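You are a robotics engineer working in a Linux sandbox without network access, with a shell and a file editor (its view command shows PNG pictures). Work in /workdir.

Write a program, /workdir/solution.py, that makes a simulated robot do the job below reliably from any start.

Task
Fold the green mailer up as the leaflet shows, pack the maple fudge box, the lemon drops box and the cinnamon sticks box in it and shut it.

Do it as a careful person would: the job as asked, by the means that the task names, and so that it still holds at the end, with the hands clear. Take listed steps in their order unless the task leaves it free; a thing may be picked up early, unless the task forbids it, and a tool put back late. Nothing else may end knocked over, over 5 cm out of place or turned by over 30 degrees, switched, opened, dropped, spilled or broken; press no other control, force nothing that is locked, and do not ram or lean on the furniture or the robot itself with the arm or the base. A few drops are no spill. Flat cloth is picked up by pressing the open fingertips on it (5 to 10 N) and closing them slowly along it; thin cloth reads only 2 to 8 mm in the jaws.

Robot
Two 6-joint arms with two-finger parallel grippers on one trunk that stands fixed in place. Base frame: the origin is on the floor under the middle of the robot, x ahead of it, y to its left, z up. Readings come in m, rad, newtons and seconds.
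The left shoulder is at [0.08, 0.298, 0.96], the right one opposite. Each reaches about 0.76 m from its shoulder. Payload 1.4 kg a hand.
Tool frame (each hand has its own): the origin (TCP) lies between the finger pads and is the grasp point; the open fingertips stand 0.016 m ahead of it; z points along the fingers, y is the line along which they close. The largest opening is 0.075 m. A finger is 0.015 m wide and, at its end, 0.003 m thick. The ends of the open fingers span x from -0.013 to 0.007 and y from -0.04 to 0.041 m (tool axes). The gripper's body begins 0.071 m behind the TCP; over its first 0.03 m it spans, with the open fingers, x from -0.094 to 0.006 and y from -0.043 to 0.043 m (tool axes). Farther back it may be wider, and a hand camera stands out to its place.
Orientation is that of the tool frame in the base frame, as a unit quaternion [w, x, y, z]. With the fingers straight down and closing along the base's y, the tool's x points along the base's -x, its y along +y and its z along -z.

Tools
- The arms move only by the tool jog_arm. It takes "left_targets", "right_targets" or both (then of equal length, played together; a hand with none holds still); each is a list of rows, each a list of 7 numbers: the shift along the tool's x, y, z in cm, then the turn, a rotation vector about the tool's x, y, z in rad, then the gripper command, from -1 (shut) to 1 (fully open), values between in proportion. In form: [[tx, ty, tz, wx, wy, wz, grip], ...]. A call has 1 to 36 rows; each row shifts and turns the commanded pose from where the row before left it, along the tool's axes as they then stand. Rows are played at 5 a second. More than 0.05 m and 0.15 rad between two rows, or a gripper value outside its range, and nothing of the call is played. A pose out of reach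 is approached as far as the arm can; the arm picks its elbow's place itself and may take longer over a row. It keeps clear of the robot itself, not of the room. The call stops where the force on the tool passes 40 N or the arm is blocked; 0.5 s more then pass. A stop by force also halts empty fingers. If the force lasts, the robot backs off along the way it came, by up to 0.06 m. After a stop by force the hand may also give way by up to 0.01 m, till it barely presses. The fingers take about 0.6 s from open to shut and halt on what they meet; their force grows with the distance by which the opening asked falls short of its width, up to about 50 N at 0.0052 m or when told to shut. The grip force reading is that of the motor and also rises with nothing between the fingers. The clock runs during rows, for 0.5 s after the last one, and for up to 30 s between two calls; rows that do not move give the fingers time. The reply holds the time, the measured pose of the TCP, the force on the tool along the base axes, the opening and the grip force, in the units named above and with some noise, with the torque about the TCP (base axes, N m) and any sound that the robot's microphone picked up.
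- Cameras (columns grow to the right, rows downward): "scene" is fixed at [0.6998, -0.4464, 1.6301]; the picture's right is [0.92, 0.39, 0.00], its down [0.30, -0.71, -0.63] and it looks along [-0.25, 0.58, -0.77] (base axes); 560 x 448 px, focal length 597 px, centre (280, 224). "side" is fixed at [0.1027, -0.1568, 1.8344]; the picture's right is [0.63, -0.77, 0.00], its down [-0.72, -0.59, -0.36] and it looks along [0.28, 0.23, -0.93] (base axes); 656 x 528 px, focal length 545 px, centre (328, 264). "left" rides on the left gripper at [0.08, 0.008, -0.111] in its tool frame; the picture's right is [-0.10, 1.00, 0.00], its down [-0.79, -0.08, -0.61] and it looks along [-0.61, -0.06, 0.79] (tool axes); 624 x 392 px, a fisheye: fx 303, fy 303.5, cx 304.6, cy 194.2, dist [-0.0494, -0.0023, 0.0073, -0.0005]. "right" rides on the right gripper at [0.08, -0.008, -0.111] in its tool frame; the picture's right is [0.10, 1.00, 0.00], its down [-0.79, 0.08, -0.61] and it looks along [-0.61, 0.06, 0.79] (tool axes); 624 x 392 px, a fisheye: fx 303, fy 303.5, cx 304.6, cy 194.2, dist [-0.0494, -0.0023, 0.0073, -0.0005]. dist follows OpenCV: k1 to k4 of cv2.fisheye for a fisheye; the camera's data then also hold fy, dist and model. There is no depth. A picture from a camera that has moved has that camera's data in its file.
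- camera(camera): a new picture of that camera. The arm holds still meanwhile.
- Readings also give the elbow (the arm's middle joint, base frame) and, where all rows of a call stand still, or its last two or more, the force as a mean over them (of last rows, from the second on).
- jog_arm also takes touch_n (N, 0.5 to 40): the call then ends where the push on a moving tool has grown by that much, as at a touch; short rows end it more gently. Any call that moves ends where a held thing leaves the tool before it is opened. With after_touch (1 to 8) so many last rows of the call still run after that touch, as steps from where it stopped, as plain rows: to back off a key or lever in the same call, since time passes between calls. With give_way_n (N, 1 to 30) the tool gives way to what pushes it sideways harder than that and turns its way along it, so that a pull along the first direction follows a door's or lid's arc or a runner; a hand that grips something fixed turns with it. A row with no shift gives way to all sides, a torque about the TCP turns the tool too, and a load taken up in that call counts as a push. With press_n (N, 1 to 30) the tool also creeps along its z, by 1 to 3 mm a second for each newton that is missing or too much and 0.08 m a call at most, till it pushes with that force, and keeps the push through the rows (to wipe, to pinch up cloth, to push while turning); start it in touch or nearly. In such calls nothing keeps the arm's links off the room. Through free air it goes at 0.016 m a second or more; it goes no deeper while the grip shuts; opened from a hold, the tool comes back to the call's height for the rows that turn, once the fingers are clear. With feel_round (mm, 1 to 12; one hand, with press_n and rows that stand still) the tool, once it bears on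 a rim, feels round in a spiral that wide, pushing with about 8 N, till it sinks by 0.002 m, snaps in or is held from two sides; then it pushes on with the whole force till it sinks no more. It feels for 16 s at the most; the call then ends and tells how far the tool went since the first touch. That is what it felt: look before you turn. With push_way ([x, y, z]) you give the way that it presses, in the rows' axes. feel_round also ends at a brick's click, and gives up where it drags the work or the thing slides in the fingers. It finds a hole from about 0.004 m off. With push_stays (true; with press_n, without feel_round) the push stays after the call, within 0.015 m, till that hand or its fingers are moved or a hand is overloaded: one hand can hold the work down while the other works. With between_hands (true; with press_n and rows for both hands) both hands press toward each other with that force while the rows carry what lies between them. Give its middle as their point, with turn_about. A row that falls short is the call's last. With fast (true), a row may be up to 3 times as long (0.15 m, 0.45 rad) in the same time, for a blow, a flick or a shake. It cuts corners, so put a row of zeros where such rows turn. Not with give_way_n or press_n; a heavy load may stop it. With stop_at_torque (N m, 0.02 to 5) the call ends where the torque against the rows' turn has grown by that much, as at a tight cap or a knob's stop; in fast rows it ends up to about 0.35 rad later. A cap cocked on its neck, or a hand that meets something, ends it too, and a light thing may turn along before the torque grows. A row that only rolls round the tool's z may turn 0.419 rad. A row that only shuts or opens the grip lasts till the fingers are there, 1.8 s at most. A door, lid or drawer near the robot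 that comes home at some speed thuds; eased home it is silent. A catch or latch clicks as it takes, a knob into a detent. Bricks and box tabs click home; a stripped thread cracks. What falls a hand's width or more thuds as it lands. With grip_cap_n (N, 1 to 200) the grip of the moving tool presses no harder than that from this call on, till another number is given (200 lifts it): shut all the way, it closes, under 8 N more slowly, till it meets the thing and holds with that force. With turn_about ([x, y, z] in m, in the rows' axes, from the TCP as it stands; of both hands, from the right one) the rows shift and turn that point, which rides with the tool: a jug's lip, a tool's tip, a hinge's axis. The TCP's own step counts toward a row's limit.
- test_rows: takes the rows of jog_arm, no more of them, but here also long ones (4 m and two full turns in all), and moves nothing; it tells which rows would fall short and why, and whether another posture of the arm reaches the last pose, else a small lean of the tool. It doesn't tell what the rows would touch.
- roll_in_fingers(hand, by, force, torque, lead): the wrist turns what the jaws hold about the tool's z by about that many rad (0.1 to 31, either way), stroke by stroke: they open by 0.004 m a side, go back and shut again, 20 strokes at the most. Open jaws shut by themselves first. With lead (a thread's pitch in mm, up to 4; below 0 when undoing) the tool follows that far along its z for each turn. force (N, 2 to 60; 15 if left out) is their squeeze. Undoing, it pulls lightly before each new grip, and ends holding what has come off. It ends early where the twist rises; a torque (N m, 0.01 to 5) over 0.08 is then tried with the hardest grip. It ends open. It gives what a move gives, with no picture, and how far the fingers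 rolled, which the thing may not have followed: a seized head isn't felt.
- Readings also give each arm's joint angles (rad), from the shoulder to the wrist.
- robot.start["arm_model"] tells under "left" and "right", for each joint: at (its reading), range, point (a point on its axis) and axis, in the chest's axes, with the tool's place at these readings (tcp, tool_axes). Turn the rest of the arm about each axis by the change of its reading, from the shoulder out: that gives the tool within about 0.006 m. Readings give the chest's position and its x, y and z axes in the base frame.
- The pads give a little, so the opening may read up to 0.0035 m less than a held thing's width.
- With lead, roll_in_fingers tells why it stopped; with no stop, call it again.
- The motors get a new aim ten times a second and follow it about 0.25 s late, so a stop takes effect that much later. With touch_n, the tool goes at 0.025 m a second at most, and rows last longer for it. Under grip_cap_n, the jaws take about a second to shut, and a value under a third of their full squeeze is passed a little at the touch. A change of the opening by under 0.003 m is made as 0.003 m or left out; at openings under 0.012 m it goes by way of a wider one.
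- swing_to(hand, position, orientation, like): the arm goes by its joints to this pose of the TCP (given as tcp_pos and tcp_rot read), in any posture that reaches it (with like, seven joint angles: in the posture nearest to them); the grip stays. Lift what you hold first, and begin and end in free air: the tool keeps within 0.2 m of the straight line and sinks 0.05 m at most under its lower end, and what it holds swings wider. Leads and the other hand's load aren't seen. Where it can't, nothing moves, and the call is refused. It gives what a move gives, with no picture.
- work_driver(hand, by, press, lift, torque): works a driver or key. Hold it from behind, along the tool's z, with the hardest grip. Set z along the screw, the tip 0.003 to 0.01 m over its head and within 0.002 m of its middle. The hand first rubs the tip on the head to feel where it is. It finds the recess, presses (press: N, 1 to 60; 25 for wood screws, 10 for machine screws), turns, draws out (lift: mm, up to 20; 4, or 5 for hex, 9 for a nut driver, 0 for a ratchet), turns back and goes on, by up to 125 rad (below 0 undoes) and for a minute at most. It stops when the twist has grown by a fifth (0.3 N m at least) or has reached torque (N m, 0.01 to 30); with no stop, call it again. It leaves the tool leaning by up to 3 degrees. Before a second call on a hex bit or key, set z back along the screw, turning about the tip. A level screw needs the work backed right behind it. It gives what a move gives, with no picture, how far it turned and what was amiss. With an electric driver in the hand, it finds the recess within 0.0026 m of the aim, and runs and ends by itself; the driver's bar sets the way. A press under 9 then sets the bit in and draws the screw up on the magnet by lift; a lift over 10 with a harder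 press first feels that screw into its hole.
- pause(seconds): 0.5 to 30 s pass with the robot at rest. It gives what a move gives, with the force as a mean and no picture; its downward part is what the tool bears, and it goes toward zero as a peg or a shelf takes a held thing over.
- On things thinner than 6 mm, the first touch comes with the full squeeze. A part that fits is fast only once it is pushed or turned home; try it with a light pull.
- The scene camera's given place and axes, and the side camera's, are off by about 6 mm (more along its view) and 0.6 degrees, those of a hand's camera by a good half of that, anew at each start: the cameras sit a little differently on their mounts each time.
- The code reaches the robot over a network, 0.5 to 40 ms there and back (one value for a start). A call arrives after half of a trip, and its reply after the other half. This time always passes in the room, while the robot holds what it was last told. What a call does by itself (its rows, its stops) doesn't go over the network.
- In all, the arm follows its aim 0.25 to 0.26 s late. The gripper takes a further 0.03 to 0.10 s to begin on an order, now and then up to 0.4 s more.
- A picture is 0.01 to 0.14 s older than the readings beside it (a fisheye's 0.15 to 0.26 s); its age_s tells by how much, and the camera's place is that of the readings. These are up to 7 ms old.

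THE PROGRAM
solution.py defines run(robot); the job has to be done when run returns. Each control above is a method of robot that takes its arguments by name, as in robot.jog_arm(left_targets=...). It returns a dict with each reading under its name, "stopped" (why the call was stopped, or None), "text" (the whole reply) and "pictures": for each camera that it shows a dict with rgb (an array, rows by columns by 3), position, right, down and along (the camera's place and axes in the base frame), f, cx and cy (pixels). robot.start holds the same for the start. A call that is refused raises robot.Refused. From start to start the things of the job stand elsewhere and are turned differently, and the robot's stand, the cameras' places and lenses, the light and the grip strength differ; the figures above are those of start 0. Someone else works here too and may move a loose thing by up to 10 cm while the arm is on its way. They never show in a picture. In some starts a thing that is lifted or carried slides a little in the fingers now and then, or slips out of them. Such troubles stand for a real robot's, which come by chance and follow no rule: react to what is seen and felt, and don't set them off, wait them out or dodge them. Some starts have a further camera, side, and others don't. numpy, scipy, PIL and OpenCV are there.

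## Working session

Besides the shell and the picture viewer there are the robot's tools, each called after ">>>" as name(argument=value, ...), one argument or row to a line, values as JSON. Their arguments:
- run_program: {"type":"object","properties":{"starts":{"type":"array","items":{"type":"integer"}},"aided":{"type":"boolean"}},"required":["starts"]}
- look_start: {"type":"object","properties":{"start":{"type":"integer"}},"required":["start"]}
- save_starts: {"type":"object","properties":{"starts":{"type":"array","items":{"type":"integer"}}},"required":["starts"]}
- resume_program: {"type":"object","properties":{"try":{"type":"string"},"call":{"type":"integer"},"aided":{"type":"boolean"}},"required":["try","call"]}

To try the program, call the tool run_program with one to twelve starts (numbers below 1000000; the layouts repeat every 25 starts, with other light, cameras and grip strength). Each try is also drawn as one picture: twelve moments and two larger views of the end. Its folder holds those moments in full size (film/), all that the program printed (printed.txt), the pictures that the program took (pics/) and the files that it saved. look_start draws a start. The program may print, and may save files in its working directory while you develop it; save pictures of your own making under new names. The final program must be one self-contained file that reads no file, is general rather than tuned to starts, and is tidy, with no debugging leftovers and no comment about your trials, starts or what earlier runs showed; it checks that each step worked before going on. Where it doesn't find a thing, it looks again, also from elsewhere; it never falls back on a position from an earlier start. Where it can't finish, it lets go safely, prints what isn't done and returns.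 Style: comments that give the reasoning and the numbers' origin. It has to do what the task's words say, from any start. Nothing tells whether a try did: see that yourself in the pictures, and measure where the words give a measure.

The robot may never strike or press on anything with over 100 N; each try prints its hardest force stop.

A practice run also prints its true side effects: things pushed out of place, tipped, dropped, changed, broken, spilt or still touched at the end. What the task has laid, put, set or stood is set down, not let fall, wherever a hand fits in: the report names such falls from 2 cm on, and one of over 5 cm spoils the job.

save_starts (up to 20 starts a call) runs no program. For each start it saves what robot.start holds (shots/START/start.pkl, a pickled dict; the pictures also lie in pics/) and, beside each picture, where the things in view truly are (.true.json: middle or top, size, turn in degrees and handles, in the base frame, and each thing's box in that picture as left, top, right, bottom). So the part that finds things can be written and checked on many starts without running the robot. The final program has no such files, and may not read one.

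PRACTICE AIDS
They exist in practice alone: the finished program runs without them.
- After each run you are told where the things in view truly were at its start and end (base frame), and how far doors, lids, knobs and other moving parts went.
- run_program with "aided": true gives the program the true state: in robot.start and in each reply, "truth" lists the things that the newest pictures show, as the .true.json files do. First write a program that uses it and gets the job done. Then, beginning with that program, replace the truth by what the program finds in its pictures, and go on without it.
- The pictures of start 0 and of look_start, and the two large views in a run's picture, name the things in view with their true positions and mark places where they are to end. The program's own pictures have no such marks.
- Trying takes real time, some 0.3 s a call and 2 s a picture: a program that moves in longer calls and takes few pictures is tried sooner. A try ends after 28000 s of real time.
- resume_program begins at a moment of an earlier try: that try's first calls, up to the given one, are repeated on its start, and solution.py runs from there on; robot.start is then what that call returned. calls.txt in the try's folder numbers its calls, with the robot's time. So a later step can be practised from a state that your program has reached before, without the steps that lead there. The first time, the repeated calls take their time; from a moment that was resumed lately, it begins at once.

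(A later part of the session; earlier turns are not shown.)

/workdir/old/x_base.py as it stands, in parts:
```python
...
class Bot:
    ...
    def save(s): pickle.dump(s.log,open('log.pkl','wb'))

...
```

View /workdir/runs/082_start159/film.png

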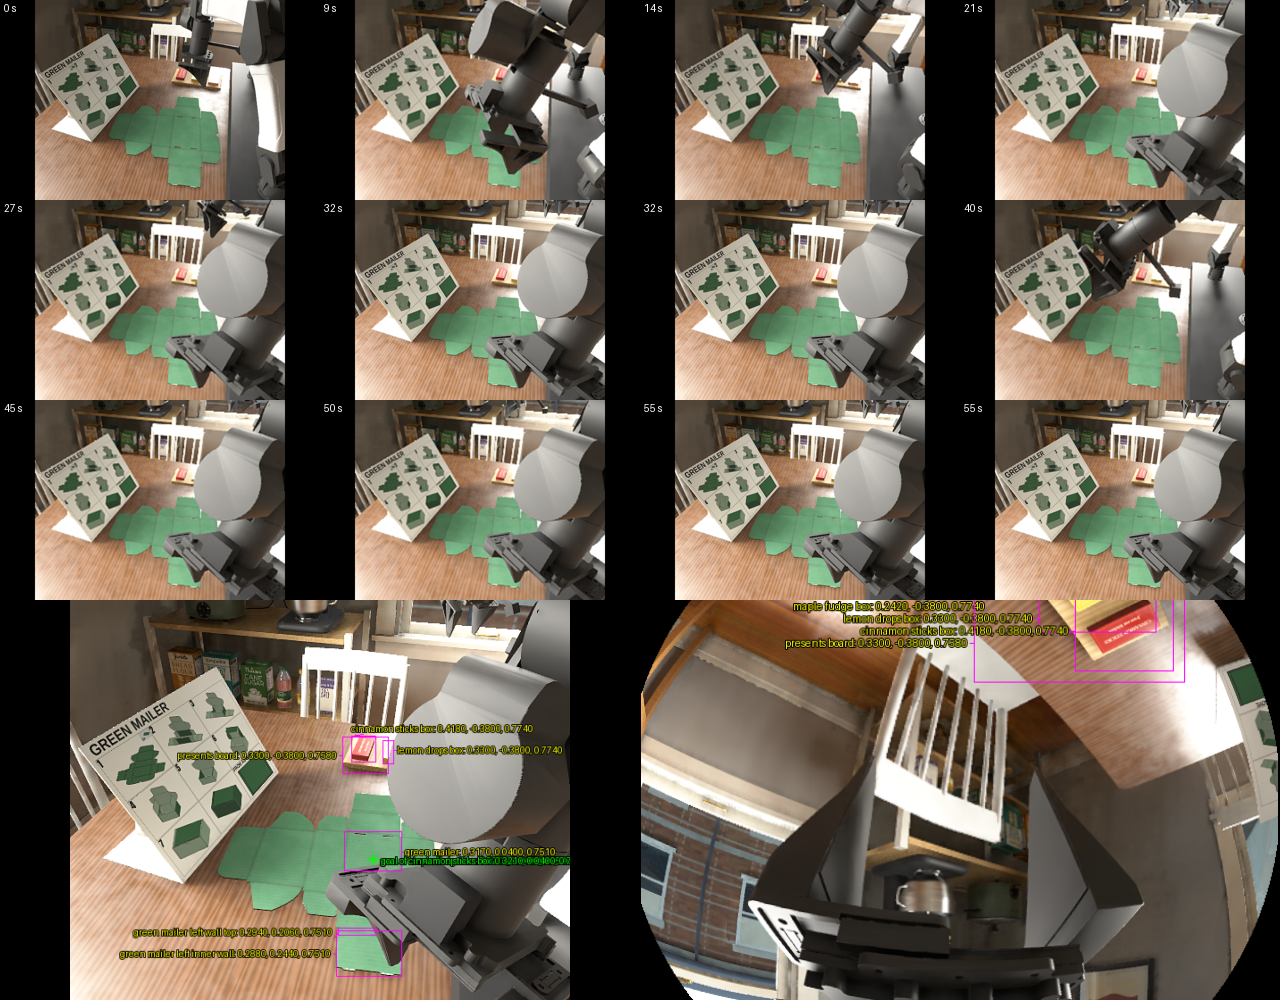

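View /workdir/runs/082_start155/film.png

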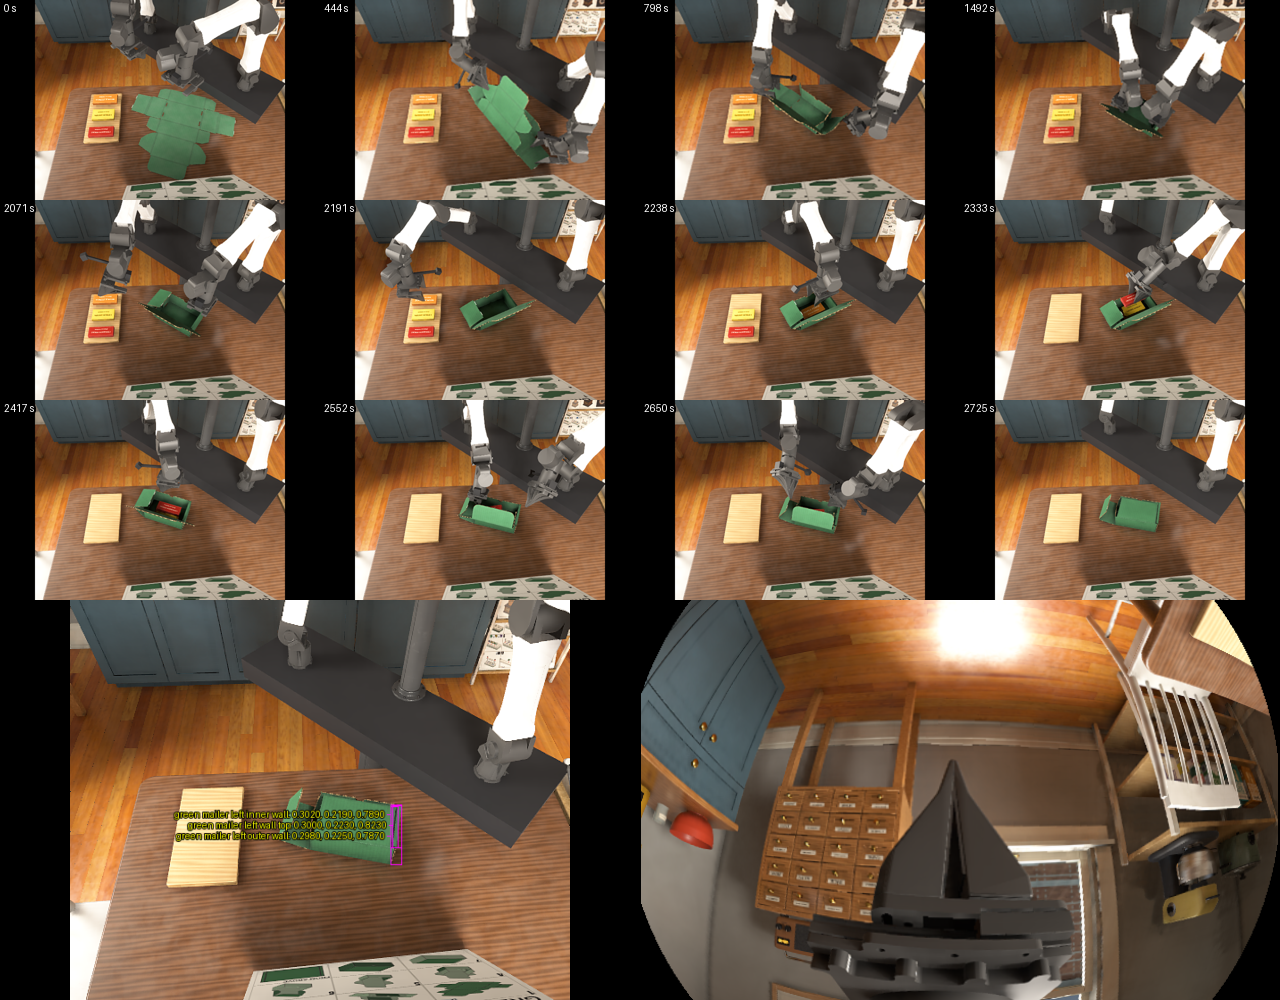

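```bash
cd /workdir && ls -l --time-style=full-iso runs/082_start15*/film.png | cut -c30- && grep -n "def \|^class " src/f_things.py src/m_hands.py src/n_job.py | cut -c1-150; cat replay.py; grep -n "not to be seen" -B48 -A6 src/*.py | cut -d- -f3- | cut -c1-170
```

```text
657 1970-01-01 00:00:00.000000000 +0000 runs/082_start150/film.png
514 1970-01-01 00:00:00.000000000 +0000 runs/082_start151/film.png
252 1970-01-01 00:00:00.000000000 +0000 runs/082_start152/film.png
557 1970-01-01 00:00:00.000000000 +0000 runs/082_start153/film.png
661 1970-01-01 00:00:00.000000000 +0000 runs/082_start154/film.png
008 1970-01-01 00:00:00.000000000 +0000 runs/082_start155/film.png
643 1970-01-01 00:00:00.000000000 +0000 runs/082_start156/film.png
095 1970-01-01 00:00:00.000000000 +0000 runs/082_start157/film.png
368 1970-01-01 00:00:00.000000000 +0000 runs/082_start158/film.png
460 1970-01-01 00:00:00.000000000 +0000 runs/082_start159/film.png
src/f_things.py:4:def sweep(views, images, model, weights, centre, reach, cell, yaws, room=None):
src/f_things.py:22:def search(views, images, model, weights, centre, reach, cell, yaws, room=None):
src/f_things.py:27:def contrast(inside, outside):
src/f_things.py:32:def outline(length, width, z, step=0.01):
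src/f_things.py:39:def find_mailer(views, mailer, reach, yaws):
src/f_things.py:55:def leaflet_block(place):
src/f_things.py:59:def find_leaflet(views, mailer):
src/f_things.py:71:def find_board(views, near):
src/f_things.py:78:def find_table_edges(views, mailer, yaw, width=1.05):
src/f_things.py:83:    def sharpness(feet, way, along, first, last):
src/f_things.py:94:def box_image(view, box, shade=False):
src/f_things.py:100:def find_box(views, box, near, reach, bottoms, room=None):
src/f_things.py:102:    def images(shade):    # with the lettering closed
src/f_things.py:111:def face_outlines(box, eye):
src/f_things.py:122:def colour_steps(view, image, box, inner, outer):
src/f_things.py:128:def fit_box(view, box, place):
src/f_things.py:141:def fit_held(view, box, stroke):
src/m_hands.py:7:class Hands(Watcher):
src/m_hands.py:10:    def grab(self, stroke, force=None):
src/m_hands.py:37:    def release(self):
src/m_hands.py:47:    def leave_wall(self, stroke, at):
src/m_hands.py:55:    def drag(self, grips, places):
src/m_hands.py:57:        def go(places):
src/m_hands.py:79:    def slide(self, strokes, places, tilted):
src/m_hands.py:96:    def carry(self, grips, places):
src/m_hands.py:107:    def pinch_edge(self, stroke):
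src/m_hands.py:138:    def rolled(self, stroke, angle, opening, force, torque=0.0, shut=False):
src/m_hands.py:143:    def roll(self, stroke, press, squeeze, least):
src/m_hands.py:159:    def pinch(self, stroke, squeeze=9):
src/m_hands.py:165:    def pinch_ear(self, stroke):
src/m_hands.py:168:    def raise_front(self, stroke):
src/m_hands.py:197:    def bear(self, stroke, arc, most):
src/m_hands.py:211:    def push(self, stroke, most=1.5):
src/m_hands.py:219:    def swing(self, stroke, most=1.0):
src/m_hands.py:229:    def push_over(self, stroke):
src/m_hands.py:232:    def swing_over(self, stroke):
src/m_hands.py:235:    def nudge(self, stroke):
src/m_hands.py:243:    def roll_strip(self, stroke):
src/m_hands.py:277:    def press_flat(self, stroke):
src/m_hands.py:285:    def squeeze_anew(self, stroke, shut, deeper):
src/m_hands.py:290:        def at(lean, play):
src/m_hands.py:297:    def latch(self, stroke, shut, lightly):
src/m_hands.py:313:    def shut(self, stroke):
src/m_hands.py:331:    def draw_box(self, stroke, shifts, box):
src/m_hands.py:344:    def lift_box(self, stroke, box):
src/m_hands.py:374:    def holds(self, arm, box):
src/m_hands.py:378:    def unload(self, stroke, box):
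src/m_hands.py:394:    def set_box(self, stroke, box):
src/m_hands.py:414:    def lower_load(self, hand):
src/n_job.py:4:class Packer(Hands):
src/n_job.py:9:    def relocate(self, search, things, pressed=False):
src/n_job.py:27:    def dare(self):
src/n_job.py:33:    def make_room_for(self, folds):
src/n_job.py:40:    def review(self, hand, result):
src/n_job.py:49:    def ready(self, fold, tries):
src/n_job.py:51:        def jobs():    # after some tries, the next best strokes get their turn
src/n_job.py:68:    def make(self, fold, later):
src/n_job.py:100:    def fold_all(self, folds):
src/n_job.py:106:    def free(self, box):
src/n_job.py:118:    def pack(self, box, level):
src/n_job.py:147:    def prepare_packing(self):    #D
src/n_job.py:152:    def pack_all(self):
src/n_job.py:159:    def shut_lid(self):
src/n_job.py:167:    def hands_off(self):
src/n_job.py:176:def run(robot):
from lib import *
import json,glob,os,time
from PIL import Image
def pic(f):
    d=json.load(open(f[:-4]+'.json')); d['rgb']=np.array(Image.open(f).convert('RGB')); return d
def surveyed(run,donor):
    "a Packer whose survey is made from a final run's pictures"
    D=rdir(run); files=sorted(glob.glob(D+'/pics/*.png')); w=fromck(donor,'survey')
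    w.eyes=Tracker(w.arms); w.room=Room(lambda:None); w.boxes=[Box(n) for n in BOXES]
    cams=[os.path.basename(f)[4:-4] for f in files if os.path.basename(f).startswith('000')]; w.cameras=cams
    queue=[f for f in files if not os.path.basename(f).startswith('000')]
    for a in w.arms.values(): a.lead=np.zeros(6); a.error=np.zeros(6)
    def setarm(h,q): a=w.arms[h]; a.q_read=q; a.pose_read=forward(h,q)[:2]
    def travel(h,q,opening=None): setarm(h,q)
    def views(cameras):
        out=[]
        for n in cameras:
            if n not in cams: continue
            f=queue.pop(0); assert f.endswith(n+'.png'),(f,n); p=pic(f)
            if n in HANDS:
                eye,ax=camera_pose(p); R=ax@w.arms[n].seat[1].T; setarm(n,inverse(n,eye-R@w.arms[n].seat[0],R))
            w.eyes.follow_arms(); out.append(View(n,p,w.arms,w.eyes.state))
        return out
    w.travel=travel; w.views=views
    Watcher.survey(w); w.queue=queue
    return w
def show(w):
    print('mailer',w.mailer.place.round(3),[ (b.name,b.place.round(3),b.bottom) for b in w.boxes])
    print({k:(v[0].round(3),round(np.arctan2(v[1][1,0],v[1][0,0])/DEG)) for k,v in w.room.blocks.items()}); print(w.room.edges,w.room.cleared)
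if __name__=='__main__':
    import sys
    w=surveyed(sys.argv[1],sys.argv[2]); show(w)
    pickle.dump((w.room.blocks,w.room.edges,w.room.cleared,[(b.place,b.bottom) for b in w.boxes]),open('room%s.pkl'%sys.argv[1][3:],'wb'))
    """Keeps track of where things are."""

    def __init__(self, robot):
        super().__init__(robot)
        self.boxes, self.missed = [Box(name) for name in BOXES], False

    def look_round(self, postures):
        views = []
        for hand, s in zip(HANDS, (1, -1)):
            self.park(other(hand))
            for azimuth, pitch in postures:
                self.travel(hand, np.r_[s * azimuth, PARK[hand][1:3], pitch, 0, 0])
                views += self.views([hand])
            self.park(hand)
        return self.views(FIXED) + views

    def adopt(self, views, reach, yaws):
        """Searches each view for the mailer, and fits them one by one, the clearest first. Gives those that fit."""
        finds = [find_mailer([view], self.mailer, reach, yaws) for view in views]
        order, fitting = np.argsort([-score for score, _ in finds]), []
        for k, value, size in zip((0, 1, 5), finds[order[0]][1], (0.02, 0.02, 0.1)):
            self.eyes.reset(k, value, size)
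        for k in order:
            fit = self.eyes.fit([views[k]])
            if fit.matches and fit.found.sum() > 40 + 3 * fit.surprise:    # a mere corner of the blank must not change much
                self.eyes.accept(fit.state, fit.spread)
                fitting.append(views[k])
        for view in views:
            view.place(self.eyes.state)
        return fitting

    def survey(self):
        """Finds the blank, the leaflet, the boxes on their board and the table's edge."""
        views = []
        self.eyes.reset(0, 0.4, 0.4)    # the middle of what the arms can reach
        for postures in LOOK_ROUND:
            views += self.look_round(postures)
            if len(self.adopt(views, 0.45, np.arange(-180, 180, 8) * DEG)) < 2:
                continue
            mailer = self.mailer
            seen, leaflet = find_leaflet(views, mailer)
            _, near = max((find_box(views, box, mailer.place, 0.55, [ON_BOARD]) for box in self.boxes[1:]), key=lambda found: found[0])
            _, board = find_board(views, near)
            finds = [find_box(views, box, board, 0.16, [ON_BOARD]) for box in self.boxes]
            print('survey', round(seen, 2), [round(f[0], 2) for f in finds])    #D
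            if min(seen, *(score for score, _ in finds)) > 0.6:
                break
        else:
src/l_watch.py:58:            raise Failed('the mailer, its leaflet or a box is not to be seen')
        half = np.array([*BOARD[:2], 0]) / 2 + [0.003, 0.003, 0]
        self.room.blocks.update(leaflet=leaflet_block(leaflet), board=(np.r_[board[:2], TABLE], axes_of(board), -half - 0.1 * Z, half + BOARD[2] * Z))
        for box, (_, place) in zip(self.boxes, finds):
            self.put(box, place)
        # the board lies square to the table, and the leaflet faces the front edge
        self.room.set_edges(find_table_edges(views, mailer, board[2] + np.pi * round((leaflet[2] - board[2]) / np.pi)))

                finally:
                    self.eyes = known
            if not (best and best.matches):
                fixed = self.views(FIXED)
            views = fixed + self.views([hand])
            best = self.judge(views, result)
            if not best.matches:
                best = max(best, self.find_again(views, result), key=lambda fit: fit.score)
            if not best.matches and (k > 1 or not result):
                best = max(best, self.eyes.askew().fit(views), key=lambda fit: fit.score)
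            self.judged(k, best, main)    #D
            if best.matches and (k > 1 or all(map(best.sure_of, main))):
                return self.eyes.accept(best.state, best.spread)
        raise Failed('the mailer is not to be recognised')

    def find_again(self, views, result):
        """Searches as far round the mailer's last place as someone may have moved it."""
        known, fits = self.eyes, []
        for shape in (known.mailer, known.mailer.bent(result))[:1 + bool(result)]:
            for view in views:
                view.place(known.state)
            self.eyes = known.fork()
            self.eyes.moved_to(find_mailer(views, shape, 0.15, shape.yaw + np.arange(-48, 49, 6) * DEG)[1])
            fits.append(self.judge(views, result))
            self.eyes = known
        return max(fits, key=lambda fit: fit.score)

    def locate(self, box, doubt=False):
        """Looks for a box where it should be. Unless it shows clearly there, more views are added, and the search widens.

        A box scores up to 1 in each view. In glare, the board's corners may score 0.25 in each, and more than the box in some."""
        def close(distance):
            return self.views([self.view_from(HANDS, np.r_[box.place[:2], box.bottom], [distance, distance + 0.05], 0.2, 0.02)])
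        views = close(0.265)
        score, place = find_box(views + self.views(FIXED), box, box.place, 0.03, [box.bottom], self.room)
        print('   locate', box.name, 0.03, round(score, 2))    #D
        bottoms = [TABLE, ON_BOARD, self.stack_top(box)]
        if score < 0.8 or doubt:    # someone may have moved it by 0.1 m
            views += close(0.325)
            for hand in HANDS:    # out of the fixed cameras' way
                self.park(hand)
            views += self.views(FIXED)
            score, place = find_box(views, box, box.place, 0.15, bottoms, self.room)
            print('   locate', box.name, 0.15, round(score, 2))    #D
        if score < 0.8:
            score, place = find_box(views + self.look_round(LOOK_ROUND[0]), box, box.place, 0.5, bottoms, self.room)
            print('   locate', box.name, 0.5, round(score, 2))    #D
        if score < 0.5:
src/l_watch.py:201:            raise Failed(f'the {box.name} box is not to be seen')
        self.put(box, place)

    def aim_at(self, box, stroke):
        """Has a look from above a box, and aims the stroke anew."""
        views = self.views([stroke.hand, *FIXED])
        score, place = find_box(views, box, box.place, 0.11, [box.bottom], self.room)
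```

```bash
cd /workdir && grep -n "has not gone home" -B75 -A25 src/k_folds.py src/h_jobs.py src/l_watch.py src/n_job.py src/g_act.py src/m_hands.py -h | cut -c1-170; python - <<'E'
from PIL import Image
import glob
fs=['000_scene','000_side','000_right','014_right','018_right','021_side','033_right','037_right','005_left']
W=Image.new('RGB',(1872,1300))
for i,f in enumerate(fs):
    im=Image.open(f'runs/082_start159/pics/{f}.png').convert('RGB'); im.thumbnail((624,433)); W.paste(im,((i%3)*624,(i//3)*433))
W.save('v/s.png')
E
```

```text
200-        free = arm.trim
201-        self.advance(stroke, arc, most)
202-        for k in range(8):
203-            self.track(stroke, arc[-1:], most=most)
204-            self.wait(0.5)
205-            if k >= 3 and np.linalg.norm(self.miss(stroke, arc[-1])) < 0.004:
206-                break
207-        self.note(f'peak{k}', stroke, arc[-1])
208-        self.wait(2)
209-        arm.trim = free
210-
211-    def push(self, stroke, most=1.5):
212-        _, start, *arc, ease, rest, end, away = stroke.steps
213-        self.take(stroke)
214-        self.settle(stroke, start, 0.003)
215-        self.bear(stroke, arc, most)
216-        self.follow(stroke, [ease, rest, end])
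217-        self.follow(stroke, [away], 0.02)
218-
219-    def swing(self, stroke, most=1.0):
220-        _, start, grip, *arc, ease, rest, opened, away = stroke.steps
221-        self.take(stroke)
222-        self.settle(stroke, start, 0.003)
223-        self.follow(stroke, [grip], least=5, grip_cap_n=200)
224-        self.note('grip', stroke, grip)
225-        self.bear(stroke, arc, most)
226-        self.follow(stroke, [ease, rest])
227-        self.follow(stroke, [opened, away], least=4)
228-
229-    def push_over(self, stroke):
230-        self.push(stroke, 2.5)    # near flat, a wall takes about 0.9 N m
231-
232-    def swing_over(self, stroke):
233-        self.swing(stroke, 2.5)
234-
235-    def nudge(self, stroke):
236-        _, start, *arc, end, away = stroke.steps
237-        self.take(stroke)
238-        self.settle(stroke, start, 0.003)
239-        self.advance(stroke, arc + arc[-1:] * 2)    # each repeat makes up for more of the joints' friction
240-        self.note('nudged', stroke, arc[-1])
241-        self.follow(stroke, [end, away], 0.012)
242-
243-    def roll_strip(self, stroke):
244-        """Rolls a side strip up over the ears and presses it home."""
245-        _, down, start, *arc, _ = stroke.steps
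246-        arm = self.arms[stroke.hand]
247-        self.take(stroke)
248-        if down.force.any() and self.mailer.angle('inner ' + 'LR'[int(down.point[0] > 0)]) > 15:
249-            self.press_flat(stroke)
250-        self.follow(stroke, [start])
251-        if down.force.any():    # the gap under the strip is narrow, so the height is taken from the table itself
252-            self.follow(stroke, [down], least=4)
253-            stroke.shift = (finger_points(*arm.pose(), arm.width)[:, 2].min() - TABLE) * Z
254-            print('table', stroke.shift[2].round(4))    #D
255-        self.settle(stroke, start)
256-        held = self.arms[self.holder.hand].pose()[0]
257-        for part, seconds in ((arc[:3], 0.5), (arc[3:7], 3), (arc[7:10], 0.5), (arc[10:], 0.5)):
258-            stroke.shift[:2] = (self.arms[self.holder.hand].pose()[0] - held)[:2]    # the holding arm gives way, and the mailer with it
259-            self.advance(stroke, part, grip_cap_n=40)
260-            self.wait(seconds)
261-        shut, latched = arc[-1].but(shut=True), 0
262-        for k in range(9):
263-            self.follow(stroke, [shut], least=6, grip_cap_n=40)
264-            self.note('shut', stroke, shut)
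265-            if arm.width < WALL - 0.002:    # no ear is between the two walls
266-                break
267-            if arm.width < WALL + 0.002:
268-                self.latch(stroke, shut, latched % 2 == 0)
269-                latched += 1
270-            if self.clicks >= TABS or latched == 6:
271-                break
272-            self.squeeze_anew(stroke, shut, min(0.006 + 0.003 * k, 0.015))
273-        self.leave_wall(stroke, shut)
274-        if self.clicks < TABS:
275:            raise Failed('the inner wall has not gone home')
276-
277-    def press_flat(self, stroke):
278-        """A pinch leaves the inner wall at 22 degrees, a press at 12 to 16. From the former, its crease would take the bending that the top's needs."""
279-        above, down = (step.but(point=step.point * [225 / 256, 1, 1]) for step in stroke.steps[:2])    # 0.015 m within its edge
280-        self.follow(stroke, [above, down, down], least=2)
281-        self.wait(10)
282-        self.note('flat', stroke, down)
283-        self.follow(stroke, [above, stroke.steps[0]])
284-
285-    def squeeze_anew(self, stroke, shut, deeper):
286-        """The inner wall's edge has caught on the floor. A hand that leans inward pushes it with the fingertip, low down, and lifts it as it comes upright."""
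287-        arm, side = self.arms[stroke.hand], np.sign(shut.point[0])
288-        arm.trim, width = np.zeros(6), arm.width
289-
290-        def at(lean, play):
291-            return shut.but(point=shut.point + [side * (WALL - width - play), 0, -deeper], opening=width + 2 * play, against=None,
292-                            shut=not play, swing=turn(side * lean * DEG * Y) @ shut.swing)
293-        self.follow(stroke, [at(0, 0.005), at(-7, 0.005)], least=3)
294-        self.follow(stroke, [at(-7, 0)], least=5, grip_cap_n=40)
295-        self.note('rock', stroke, at(-7, 0))
296-
297-    def latch(self, stroke, shut, lightly):
298-        """Sliding down the wall in a light grip, the inner finger drags the two tabs into their slots; each clicks.
299-
300-        The wall grows 0.001 m thicker as they go in. Jaws that are asked for 0.008 m allow that, and then press with about 15 N."""
```

View /workdir/v/s.png

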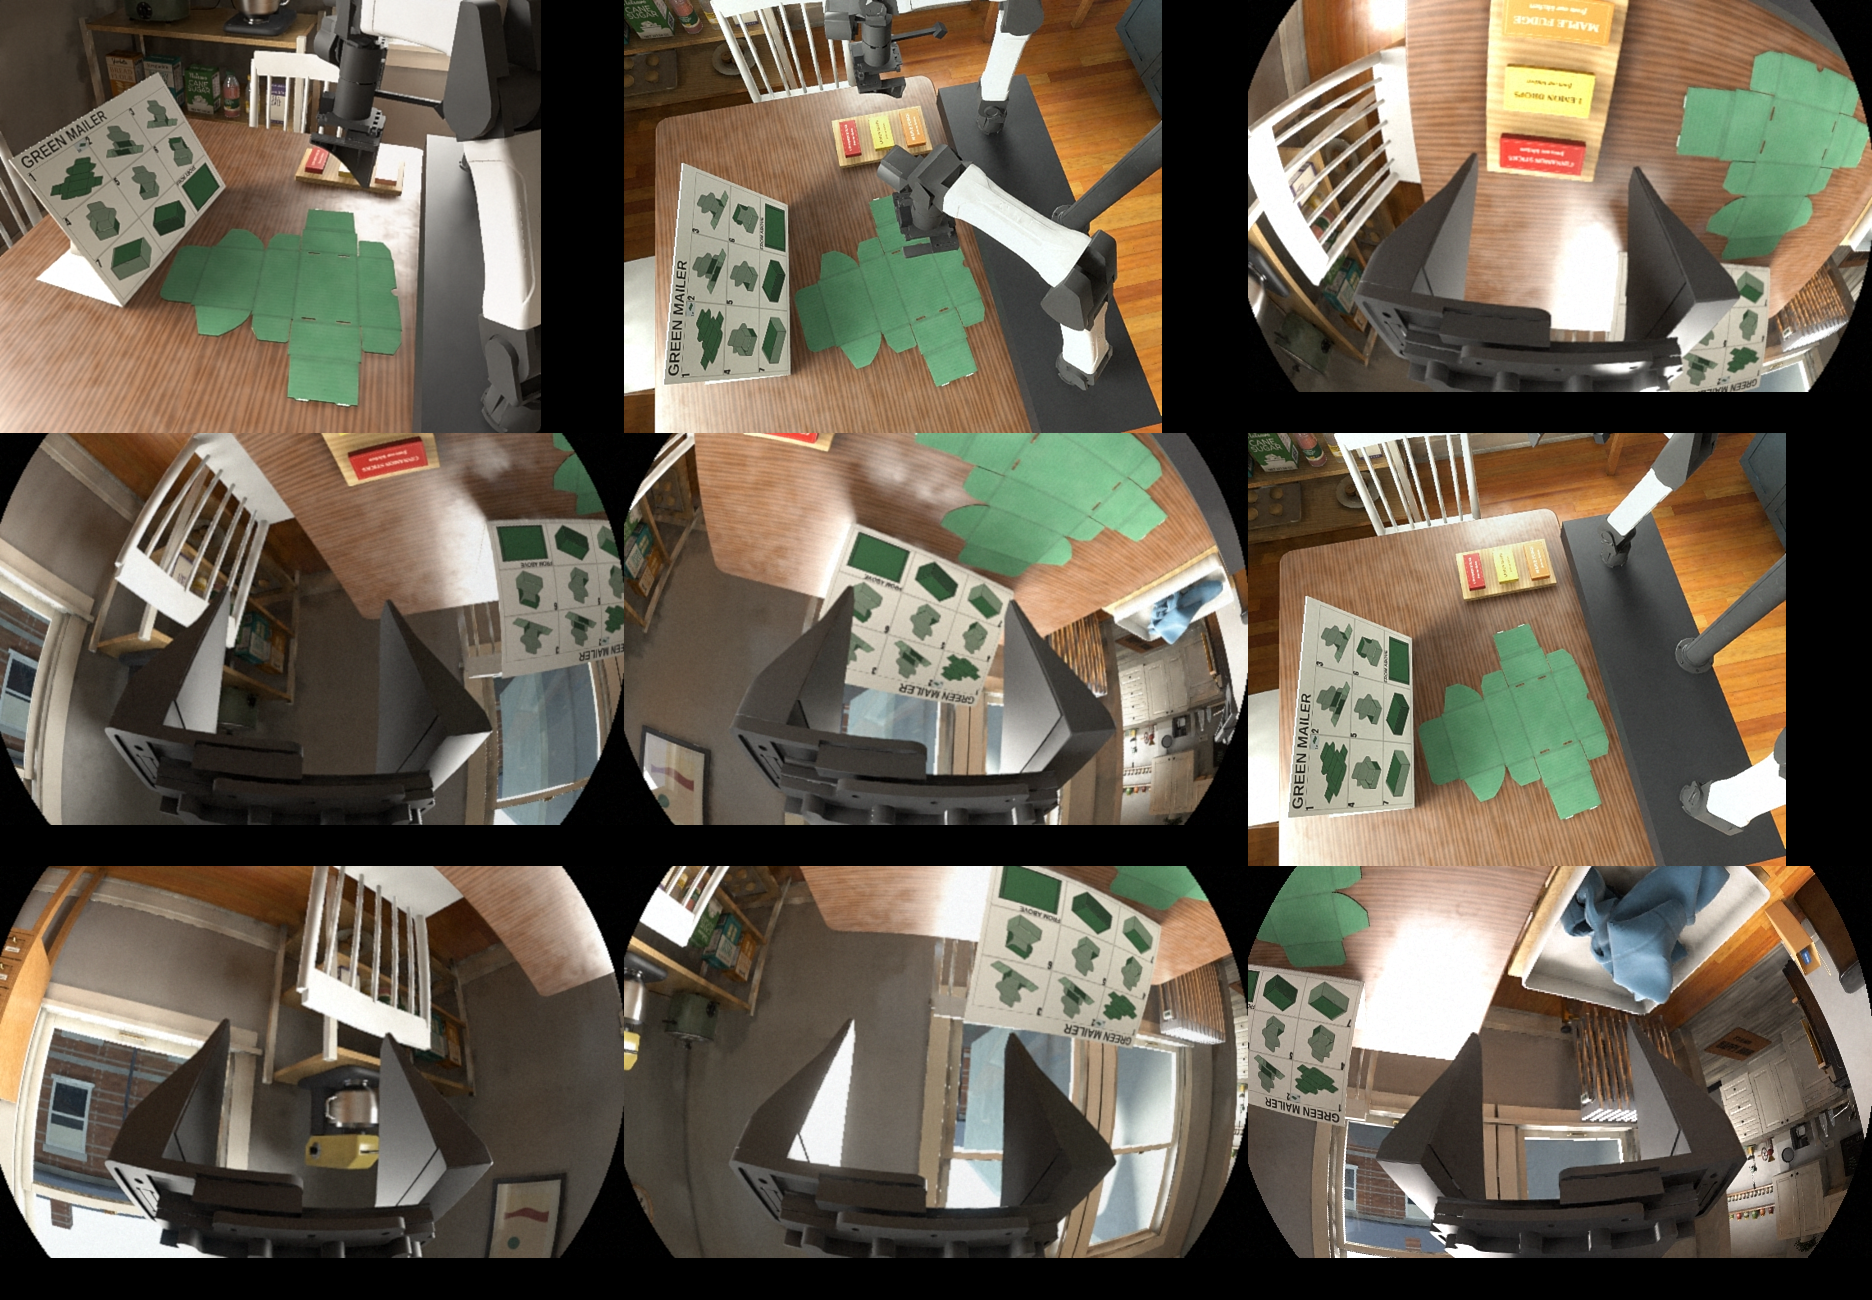

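```bash
cd /workdir && (OMP_NUM_THREADS=1 timeout 200 python replay.py 82:159 77:84 2>&1 | tail -8) & cd /workdir; sed -n 88,112p src/f_things.py; sed -n 1,105p src/n_job.py; sed -n 150,200p src/n_job.py; sed -n 297,330p src/m_hands.py; sed -n 37,54p src/m_hands.py; grep -n "clicks" src/*.py; grep -n "LOOK_ROUND =" -A2 src/*.py; grep -n "def view_from" -A32 src/l_watch.py; wait
```

```text
    depth = depths[scores.argmax() if scores.max() > 0.25 else 0]    # where no edge shows, the table may end right at the blank
    middles = mailer.origin + np.arange(-0.28, 0.28, 0.003)[:, None] * right
    middle = middles[np.argmax(sum(sharpness(middles - width / 2 * way, way, back, depth, depth + 0.55) for way in (right, -right)))]
    return [(mailer.origin + depth * back, back), *((middle - (width / 2 - 0.02) * way, way) for way in (right, -right))]


def box_image(view, box, shade=False):
    """The boxes' colours are fuller than any wood's (0.65 against 0.4; in the shade, 0.9 against 0.6), and their hues tell them apart."""
    full = (view.tint.real + view.tint.imag - (0.75 if shade else 0.54)) / 0.13
    return np.minimum(full, 5 - np.abs(np.angle(view.tint) / DEG - box.hue) / 4).clip(-1, 1)


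def find_box(views, box, near, reach, bottoms, room=None):
    """By its colour, which must end at its outline; the floor beside the table may be as orange as a box. Gives score and place."""
    def images(shade):    # with the lettering closed
        return [cv2.morphologyEx(box_image(view, box, shade), cv2.MORPH_CLOSE, np.ones((5, 5))) for view in views]
    inside = np.array(list(itertools.product(np.linspace(-0.9, 0.9, 11), np.linspace(-0.8, 0.8, 5), [0]))) * box.half
    model, weights = contrast(inside, outline(box.length + 0.018, box.width + 0.018, 0)[0])
    room = room and room.without(box.name).without('board')
    return max((search(views, images(shade), model + (z + 0.7 * BOX_HEIGHT) * Z, weights, near, reach, 0.006, np.arange(0, 180, 8) * DEG, room)
                for z in bottoms for shade in {False, z == TABLE}), key=lambda found: found[0])


def face_outlines(box, eye):
    """Points round those faces of a box that are turned to an eye, and the way outward at each; all in the box's own frame.


# ------------------------------------------------------------------ the job
class Packer(Hands):
    """The steps of the job. Each is looked at afterwards, and tried anew where it has not worked."""

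    chance = np.random.default_rng(0)

    def relocate(self, search, things, pressed=False):
        """Slides the mailer to the first place that a search offers and to which there is a way."""
        for _ in range(4):
            self.release()
            legs = plan_slide(self.room, self.mailer, search, things, pressed)
            if legs is None:
                break
            print('relocate', [([s.hand for s in S], *way[-1][:2].round(3).tolist(), round(way[-1][2] / DEG), t) for S, way, t in legs])    #D
            try:
                for strokes, way, tilted in legs:
                    self.slide(strokes, way, tilted)
                    self.review(strokes[-1].hand, {})
                return True
            except Failed as trouble:
                print(f'While moving the mailer: {trouble}.')
                self.review(strokes[-1].hand, {})
        return False

    def dare(self):
        """From now on, plans with smaller margins. Tells whether that is new."""
        new, self.room.daring = not self.room.daring, DARING
        print('DARING', new)    #D
        return new

    def make_room_for(self, folds):
        """One place for all these folds if there is any, else one for the first few."""
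        counts = sorted({min(len(folds), n) for n in (99, 5, 3, 1)}, reverse=True)
        while not any(self.relocate(folding_places, folds[:n], pressed) for pressed in (False, True)[int(self.mailer.flat()):] for n in counts):
            if not self.dare():
                raise NoPlace(f'there is no place at which the {folds[0].name} can be folded')

    def review(self, hand, result):
        """Inspects the mailer; if it is not made out, once more with both hands out of the way."""
        try:
            self.inspect(hand, result)
        except Failed as trouble:
            print(f'While looking: {trouble}.')
            self.hands_off()
            self.inspect(other(hand), result)

    def ready(self, fold, tries):
        """Gives a stroke for a fold, if there is one here; the other hand then holds the mailer, if that is needed."""
        def jobs():    # after some tries, the next best strokes get their turn
            found = fold.jobs(self.mailer.placed())
            for job in found:
                job.cost = job.cost + self.chance.uniform(0, 0.002 * max(tries - 2, 0))
            return found
        if self.holder and fold.holds and other(self.holder.hand) in fold.hands:
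            rest = self.bulk(self.holder.hand)
            for stroke in best_strokes(self.room, jobs(), other(self.holder.hand), self.mailer.place, rest, 3):
                if apart(stroke.bulk(), rest) > 0.012:
                    return stroke
        self.release()
        _, stroke, hold = best_pair(self.room, jobs(), fold.holds and fold.holds(self.mailer.placed()), self.mailer.place, fold.hands)
        if hold:
            self.park(stroke.hand)
            self.grab(hold)
        return stroke

    def make(self, fold, later):
        """Works on a crease until the pictures show it folded and, if it locks, until it has been heard to."""
        loose, moved, self.clicks = False, False, 0
        for tries in range(13):
            if fold.done(self.mailer, tries) and not loose:
                return
            if tries == 12:
                raise Failed(f'the {fold.name} does not stay folded')
            stroke, result = None, {}
            try:
                stroke = self.ready(fold, tries)
                if not stroke:
                    if not (moved and self.dare()):    # a place that was chosen for this very fold can lack but little
                        self.make_room_for([fold, *later])
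                    moved = True
                    continue
                print(f'--- {fold.name} {fold.act} {stroke.hand} {stroke.score * 1000:.0f}')    #D
                result, loose = fold.result, fold.locks
                getattr(self, fold.act)(stroke)
                loose = False
            except NoPlace:
                raise
            except Failed as trouble:
                print(f'While folding the {fold.name}: {trouble}.')
                result = {} if isinstance(trouble, Moved) else result
                if loose and result:    # a strip that looked folded may have sprung open, to about 55 degrees at each crease
                    self.eyes.expect({name: 55 for name in SUBTREE[fold.name] if self.mailer.angle(name) > 55}, 8)
            self.review(stroke.hand if stroke else self.free_hands()[0], result)
            if fold.done(self.mailer, tries) and not loose:    # what a fold does to the other creases is surer than a poor view of them
                others = {name: angle for name, angle in result.items() if 'ear' in name != fold.name and abs(self.mailer.angle(name) - angle) > 12}
                self.eyes.expect(*((fold.result, 1) if fold.locks else (others, 4)))

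    def fold_all(self, folds):
        self.make_room_for(folds)
        for k, fold in enumerate(folds):
            self.make(fold, folds[k + 1:])
        self.release()

        self.relocate(packing_places, self.boxes)    #D

    def pack_all(self):
        for box in self.boxes:
            self.locate(box)
        self.relocate(packing_places, self.boxes)
        for level, box in enumerate(self.boxes):
            self.pack(box, level)

    def shut_lid(self):
        self.fold_all(LID)
        for hand in HANDS:
            self.park(hand)
        self.wait(3)    # a lid that is not held by its tuck comes up again
        self.review(HANDS[0], {'lid': self.mailer.angle('lid')})
        self.make(LID[-1], [])

    def hands_off(self):
        """Lets go of everything and takes both hands away."""
        for act in (self.release, *(functools.partial(step, hand) for step in (self.lower_load, self.park) for hand in HANDS)):
            try:
                act()
            except Failed as trouble:
                print(f'While taking the hands away: {trouble}.')


def run(robot):
    packer = Packer(robot)
    steps = [('finding the things', packer.survey), ('calibrating the hands', packer.calibrate),
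             ('raising the front wall', lambda: packer.fold_all(FRONT)), ('folding the walls', lambda: packer.fold_all(WALLS)),
             ('folding the right side', lambda: packer.fold_all(RIGHT_SIDE)), ('packing the boxes', packer.pack_all), ('shutting the lid', packer.shut_lid)]
    try:
        while steps:
            steps[0][1]()
            del steps[0]
        print('The mailer is folded, packed and shut.')
    except Exception as trouble:    # whatever it is, the hands still have to let go
        print(f'Stopped, since {trouble}. Not done: {", ".join(name for name, _ in steps)}.')
    packer.hands_off()
    def latch(self, stroke, shut, lightly):
        """Sliding down the wall in a light grip, the inner finger drags the two tabs into their slots; each clicks.

        The wall grows 0.001 m thicker as they go in. Jaws that are asked for 0.008 m allow that, and then press with about 15 N."""
        grip = shut.but(shut=False, opening=0.008) if lightly else shut
        self.follow(stroke, [shut.but(shut=False, opening=WALL + 0.006)], least=3)
        self.follow(stroke, [grip], least=7, grip_cap_n=14)
        self.note(f'light {lightly} g {self.reply[stroke.hand+"_grip_force"]}', stroke, shut)
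        for depth in np.arange(0.006, 0.028, 0.003):
            if self.clicks >= TABS or not self.track(stroke, [grip.but(point=grip.point - depth * Z, force=-4 * Z)], most=2):
                break
        self.note(f'down{depth*1000:.0f} clicks {self.clicks} g {self.reply[stroke.hand+"_grip_force"]}', stroke, shut)
        if self.clicks < TABS:    # takes the push off where the hand stands, lest it lift the mailer
            self.arms[stroke.hand].trim = np.zeros(6)
            self.follow(stroke, [grip.but(point=grip.point - (self.miss(stroke, grip) + stroke.shift)[2] * Z)], least=2)

    def shut(self, stroke):
        """A hand that lags by 0.02 m has a wing or the tuck caught on a wall, and backs out rather than force it."""
        _, start, *arc, away = stroke.steps
        arm = self.arms[stroke.hand]
        self.take(stroke)
        self.settle(stroke, start, 0.003)
        free = arm.trim
        self.advance(stroke, arc[:-12], lag=0.02)
        for step in [*arc[-12:], arc[-1], arc[-1]]:    # once the tuck is folded, backing out would pull the lid open
            went = self.track(stroke, [step], 0.008)
            self.note('arc', stroke, step)
            if not went:
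                break
        self.wait(4)
        self.note('pressed', stroke, arc[-1])
        arm.trim = free
        self.follow(stroke, [away])

    def release(self):
        if self.holder:
            stroke, self.holder = self.holder, None
            *before, down = stroke.steps
            if down.shut:
                self.leave_wall(stroke, down)
            else:
                self.follow(stroke, [down.but(force=0 * Z), *before], least=2)
                self.eyes.unflatten()

    def leave_wall(self, stroke, at):
        arm = self.arms[stroke.hand]
        arm.trim, stroke.shift = np.zeros(6), -self.miss(stroke, at)
        self.follow(stroke, [at.but(force=0 * Z, against=None)], least=2)
        p, R = arm.wanted
        self.move(stroke.hand, p, R, 0.032, least=4)
        self.move(stroke.hand, p + (TABLE + 0.125 - p[2]) * Z, step=0.02)

src/b_move.py:109:        self.robot, self.reply, self.clicks, self.stopped = robot, robot.start, 0, None
src/b_move.py:118:        self.clicks += str(self.reply.get('heard')).count('click')
src/m_hands.py:270:            if self.clicks >= TABS or latched == 6:
src/m_hands.py:274:        if self.clicks < TABS:
src/m_hands.py:298:        """Sliding down the wall in a light grip, the inner finger drags the two tabs into their slots; each clicks.
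src/m_hands.py:306:            if self.clicks >= TABS or not self.track(stroke, [grip.but(point=grip.point - depth * Z, force=-4 * Z)], most=2):
src/m_hands.py:308:        self.note(f'down{depth*1000:.0f} clicks {self.clicks} g {self.reply[stroke.hand+"_grip_force"]}', stroke, shut)
src/m_hands.py:309:        if self.clicks < TABS:    # takes the push off where the hand stands, lest it lift the mailer
src/n_job.py:70:        loose, moved, self.clicks = False, False, 0
src/l_watch.py:6:LOOK_ROUND = [((0.5, 1.3), (-0.4, 1.3)), ((1.1, 1.1), (0.05, 0.9))]
src/l_watch.py-7-
src/l_watch.py-8-
survey 4.37 [np.float64(0.54), np.float64(0.62), np.float64(2.36)]
survey 8.07 [np.float64(0.74), np.float64(0.69), np.float64(2.9)]
mailer [0.312 0.045 -1.425] [('maple fudge', array([0.362, -0.293, 0.14]), 0.75), ('lemon drops', array([0.338, -0.349, 2.094]), 0.766), ('cinnamon sticks', array([0.416, -0.365, 1.571]), 0.766)]
{'leaflet': (array([0.627, -0.01, 0.75]), -96), 'board': (array([0.33, -0.373, 0.75]), 90), 'maple fudge': (array([0.362, -0.293, 0.75]), 8), 'lemon drops': (array([0.338, -0.349, 0.766]), 120), 'cinnamon sticks': (array([0.416, -0.365, 0.766]), 90), 'L': (array([0.312, 0.495, 0.75]), -90), 'R': (array([0.312, -0.565, 0.75]), 90)}
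[(array([0.1489, 0.04491, 0.75]), array([1, 0, 0])), (array([0.3124, 0.4699, 0.75]), array([0, -1, 0])), (array([0.3124, -0.5401, 0.75]), array([0, 1, 0]))] [0.3124 0.04491 -1.425]
```

```bash
cd /workdir && sed -n 60,155p src/l_watch.py; cat src/k_folds.py | cut -c1-175 | grep -n "outer\|^class\|^def\|RIGHT\|WALLS" ; awk '$2>1850 && $2<2130 && $4=="camera"' runs/082_start155/calls.txt | tr '\n' ';'; ls runs/082_start155/pics | grep scene.png | tail -70 | tr '\n' ' '
```

```text
        self.room.blocks.update(leaflet=leaflet_block(leaflet), board=(np.r_[board[:2], TABLE], axes_of(board), -half - 0.1 * Z, half + BOARD[2] * Z))
        for box, (_, place) in zip(self.boxes, finds):
            self.put(box, place)
        # the board lies square to the table, and the leaflet faces the front edge
        self.room.set_edges(find_table_edges(views, mailer, board[2] + np.pi * round((leaflet[2] - board[2]) / np.pi)))
        self.room.cleared = mailer.place

    def stack_top(self, box):
        return TABLE + CARD + BOX_HEIGHT * sum(b.packed for b in self.boxes if b is not box)

    def put(self, box, place):
        """Notes where a box is, which also tells what it lies on."""
        middle, (origin, axes, low, high) = np.r_[place[:2], TABLE + 0.001], self.room.blocks['board']
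        box.packed = box_gap(middle, -TRAY * [0.6, 0.6, 0], TRAY * [0.6, 0.6, 1], self.mailer.origin, self.mailer.axes) < 0
        box.place, box.bottom = place, self.stack_top(box) if box.packed else ON_BOARD if box_gap(middle, low, high, origin, axes) < 0 else TABLE
        self.room.blocks[box.name] = box.block()
        if box.packed:
            del self.room.blocks[box.name]

    def calibrate(self):
        """Close views of the flat blank tell each camera's seat on its hand, and how far the joints are from their readings."""
        for hand in HANDS:
            seated = False
            for x, y, spare in ((0, 60, False), (0, 130, True), (0, 0, True), (-110, -60, False), (110, -60, False)):
                if not (seated and spare) and self.view_from([hand], self.mailer.at(x, y, 0), [0.2, 0.23], *(() if x else (-0.1, 0.015))):
                    views = self.views([hand])
                    seated = seated or self.eyes.fit_fingers(views[0])
                    if spare and not seated:    # the far views may have misled the filter
                        self.eyes.forget(hand)
                        seated = self.eyes.fit_fingers(views[0])
                    if not self.check(views):
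                        self.inspect(hand, {})
            print('fingers', hand, seated)    #D
            self.park(hand)

    def check(self, views):
        """Corrects the arms and the mailer by pictures, if they show it about where it should be."""
        self.eyes.loosen(0.0007, 0.2)
        return self.believe(self.eyes.fit(views))

    def believe(self, fit):
        if fit.matches:
            self.eyes.accept(fit.state, fit.spread)
        return fit.matches

    def aim(self, stroke):
        """Has a look from where the hand is, and aims its stroke anew. Gives the hand's view."""
        views = self.views([stroke.hand])
        seen = self.check(views)
        if not seen:
            views += self.views(FIXED)
            seen = self.check(views) or self.believe(self.find_again(views, {}))
        self.missed = not seen and not self.missed    # missed twice, with better views in between: it is this view that is poor
        if self.missed or np.abs((self.mailer.place - stroke.place) / [0.015, 0.015, 0.08]).max() > 1:
            raise Moved('the mailer is not where it was')
        stroke.place = self.mailer.place
        return views[0]

    def take(self, stroke):
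        self.begin(stroke)
        self.aim(stroke)

    def judge(self, views, result):
        """The best fit among the shapes between the last known one and that which a stroke should have left."""
        before, fits = {name: self.mailer.angle(name) for name in result}, []
        shut = result.get('lid', 0) > 88    # from above, the lid's last degrees hardly show; but a shut lid lies on its stop
        if shut:
            before['lid'] = min(before['lid'], 35)
        span = max([abs(result[name] - before[name]) for name in result], default=0)
        for share in np.linspace(1, 0, 1 + int(np.ceil(span / 22))):
            guess = self.eyes.fork()
            for name in result:
                exact = name.startswith('top') or name == 'lid' and shut and share == 1
                size = 0.5 if exact else np.clip(abs(result[name] - before[name]) / 2, 4, 10)
                guess.expect({name: before[name] + share * (result[name] - before[name])}, size)
            guess.rest(self.holder)
            fits.append(guess.fit(views))
            fits[-1].score += (5 + 20 * shut) * (share == 1)    # most strokes do what they should
            if not shut and fits[0].matches and all(map(fits[0].sure_of, list(result)[:1])):
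                break
        return max(fits, key=lambda fit: fit.score)

    def inspect(self, hand, result):
        """Sees how the mailer stands after a stroke: first from where the hand is, then from better places."""
        self.eyes.stir(result)
        known, main, best = self.eyes, list(result)[:1], None
        for k, aim in enumerate((None, 0.2, 0.45, 0.05)):
            if best:
                self.eyes = known.fork()    # the arm goes round the likeliest shape
                self.eyes.state[MAILER] = best.state[MAILER] if best.matches else self.mailer.bent(result).state
                target = np.mean([self.mailer.on(name, *1000 * PANELS[name].middle) for name in (*main, *main, 'floor')], 0)
                try:
                    hand = self.view_from(self.free_hands(), target, [0.25, 0.3], aim, 0.01) or hand
                finally:
                    self.eyes = known
            if not (best and best.matches):
4:class Fold:
16:def strip_holds(m):
20:def strip_pinch(side):
21:    strip = [f'{part} {side}' for part in ('inner', 'top', 'outer')]
25:def both_ears(wall, angle):
29:def ear_folds(side, holds, hand, leaning):
35:def strip_fold(side, holds, hand):
36:    result = {f'outer {side}': 90, f'top {side}': 79, f'inner {side}': 101, f'front ear {side}': 90, f'back ear {side}': 90, 'front': 89, 'back': 89}
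37:    return Fold(f'outer {side}', 85, 'roll_strip', lambda m: strip_jobs(m, side), result, holds, [hand], locks=True)
40:def wing_fold(side, hand):
45:BESIDE_FRONT = ('front ear L', 'front ear R', 'outer L', 'outer R', 'floor', 'front', 'table')
46:BESIDE_BACK = ('back ear L', 'back ear R', 'wing L', 'wing R', 'outer L', 'outer R', 'back', 'table')
53:WALLS = [strip_pinch('L'),
61:RIGHT_SIDE = [*ear_folds('R', side_wall_jobs, 'right', 89), strip_fold('R', side_wall_jobs, 'right')]
72:class Ways:
116:def top_rank(room, jobs, hand, places):
120:def folding_places(room, mailer, ways, folds):
137:def packing_places(room, mailer, ways, boxes):
156:def in_one_hand(room, jobs, way):
169:def in_both_hands(room, jobs, way):
191:def plan_slide(room, mailer, search, things, pressed):
1475 1881.0 s camera;1476 1881.0 s camera;1478 1882.0 s camera;1481 1888.1 s camera;1548 1975.1 s camera;1549 1975.1 s camera;1551 1976.2 s camera;1554 1981.7 s camera;1581 2015.4 s camera;1582 2015.4 s camera;1584 2016.5 s camera;1587 2022.1 s camera;1614 2056.2 s camera;1615 2056.3 s camera;1617 2057.3 s camera;1623 2068.1 s camera;1624 2068.1 s camera;1625 2068.1 s camera;1628 2070.8 s camera;1629 2070.8 s camera;1630 2070.8 s camera;1633 2073.7 s camera;1634 2073.7 s camera;1635 2073.8 s camera;1640 2110.6 s camera;1651 2126.3 s camera;1652 2126.3 s camera;1654 2127.4 s camera;000_scene.png 021_scene.png 077_scene.png 1061_scene.png 108_scene.png 1141_scene.png 1254_scene.png 1331_scene.png 137_scene.png 1408_scene.png 1533_scene.png 1606_scene.png 1639_scene.png 1672_scene.png 1682_scene.png 1687_scene.png 1692_scene.png 1709_scene.png 1716_scene.png 1718_scene.png 1725_scene.png 1730_scene.png 1742_scene.png 1757_scene.png 1764_scene.png 1769_scene.png 1784_scene.png 1799_scene.png 1806_scene.png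 180_scene.png 1812_scene.png 1843_scene.png 1850_scene.png 1856_scene.png 1874_scene.png 1885_scene.png 1892_scene.png 1908_scene.png 1916_scene.png 1918_scene.png 1925_scene.png 1971_scene.png 1994_scene.png 2001_scene.png 2015_scene.png 2050_scene.png 2080_scene.png 209_scene.png 2135_scene.png 2182_scene.png 2188_scene.png 232_scene.png 263_scene.png 287_scene.png 340_scene.png 393_scene.png 433_scene.png 454_scene.png 501_scene.png 537_scene.png 566_scene.png 580_scene.png 654_scene.png 673_scene.png 724_scene.png 758_scene.png 821_scene.png 981_scene.png 
```

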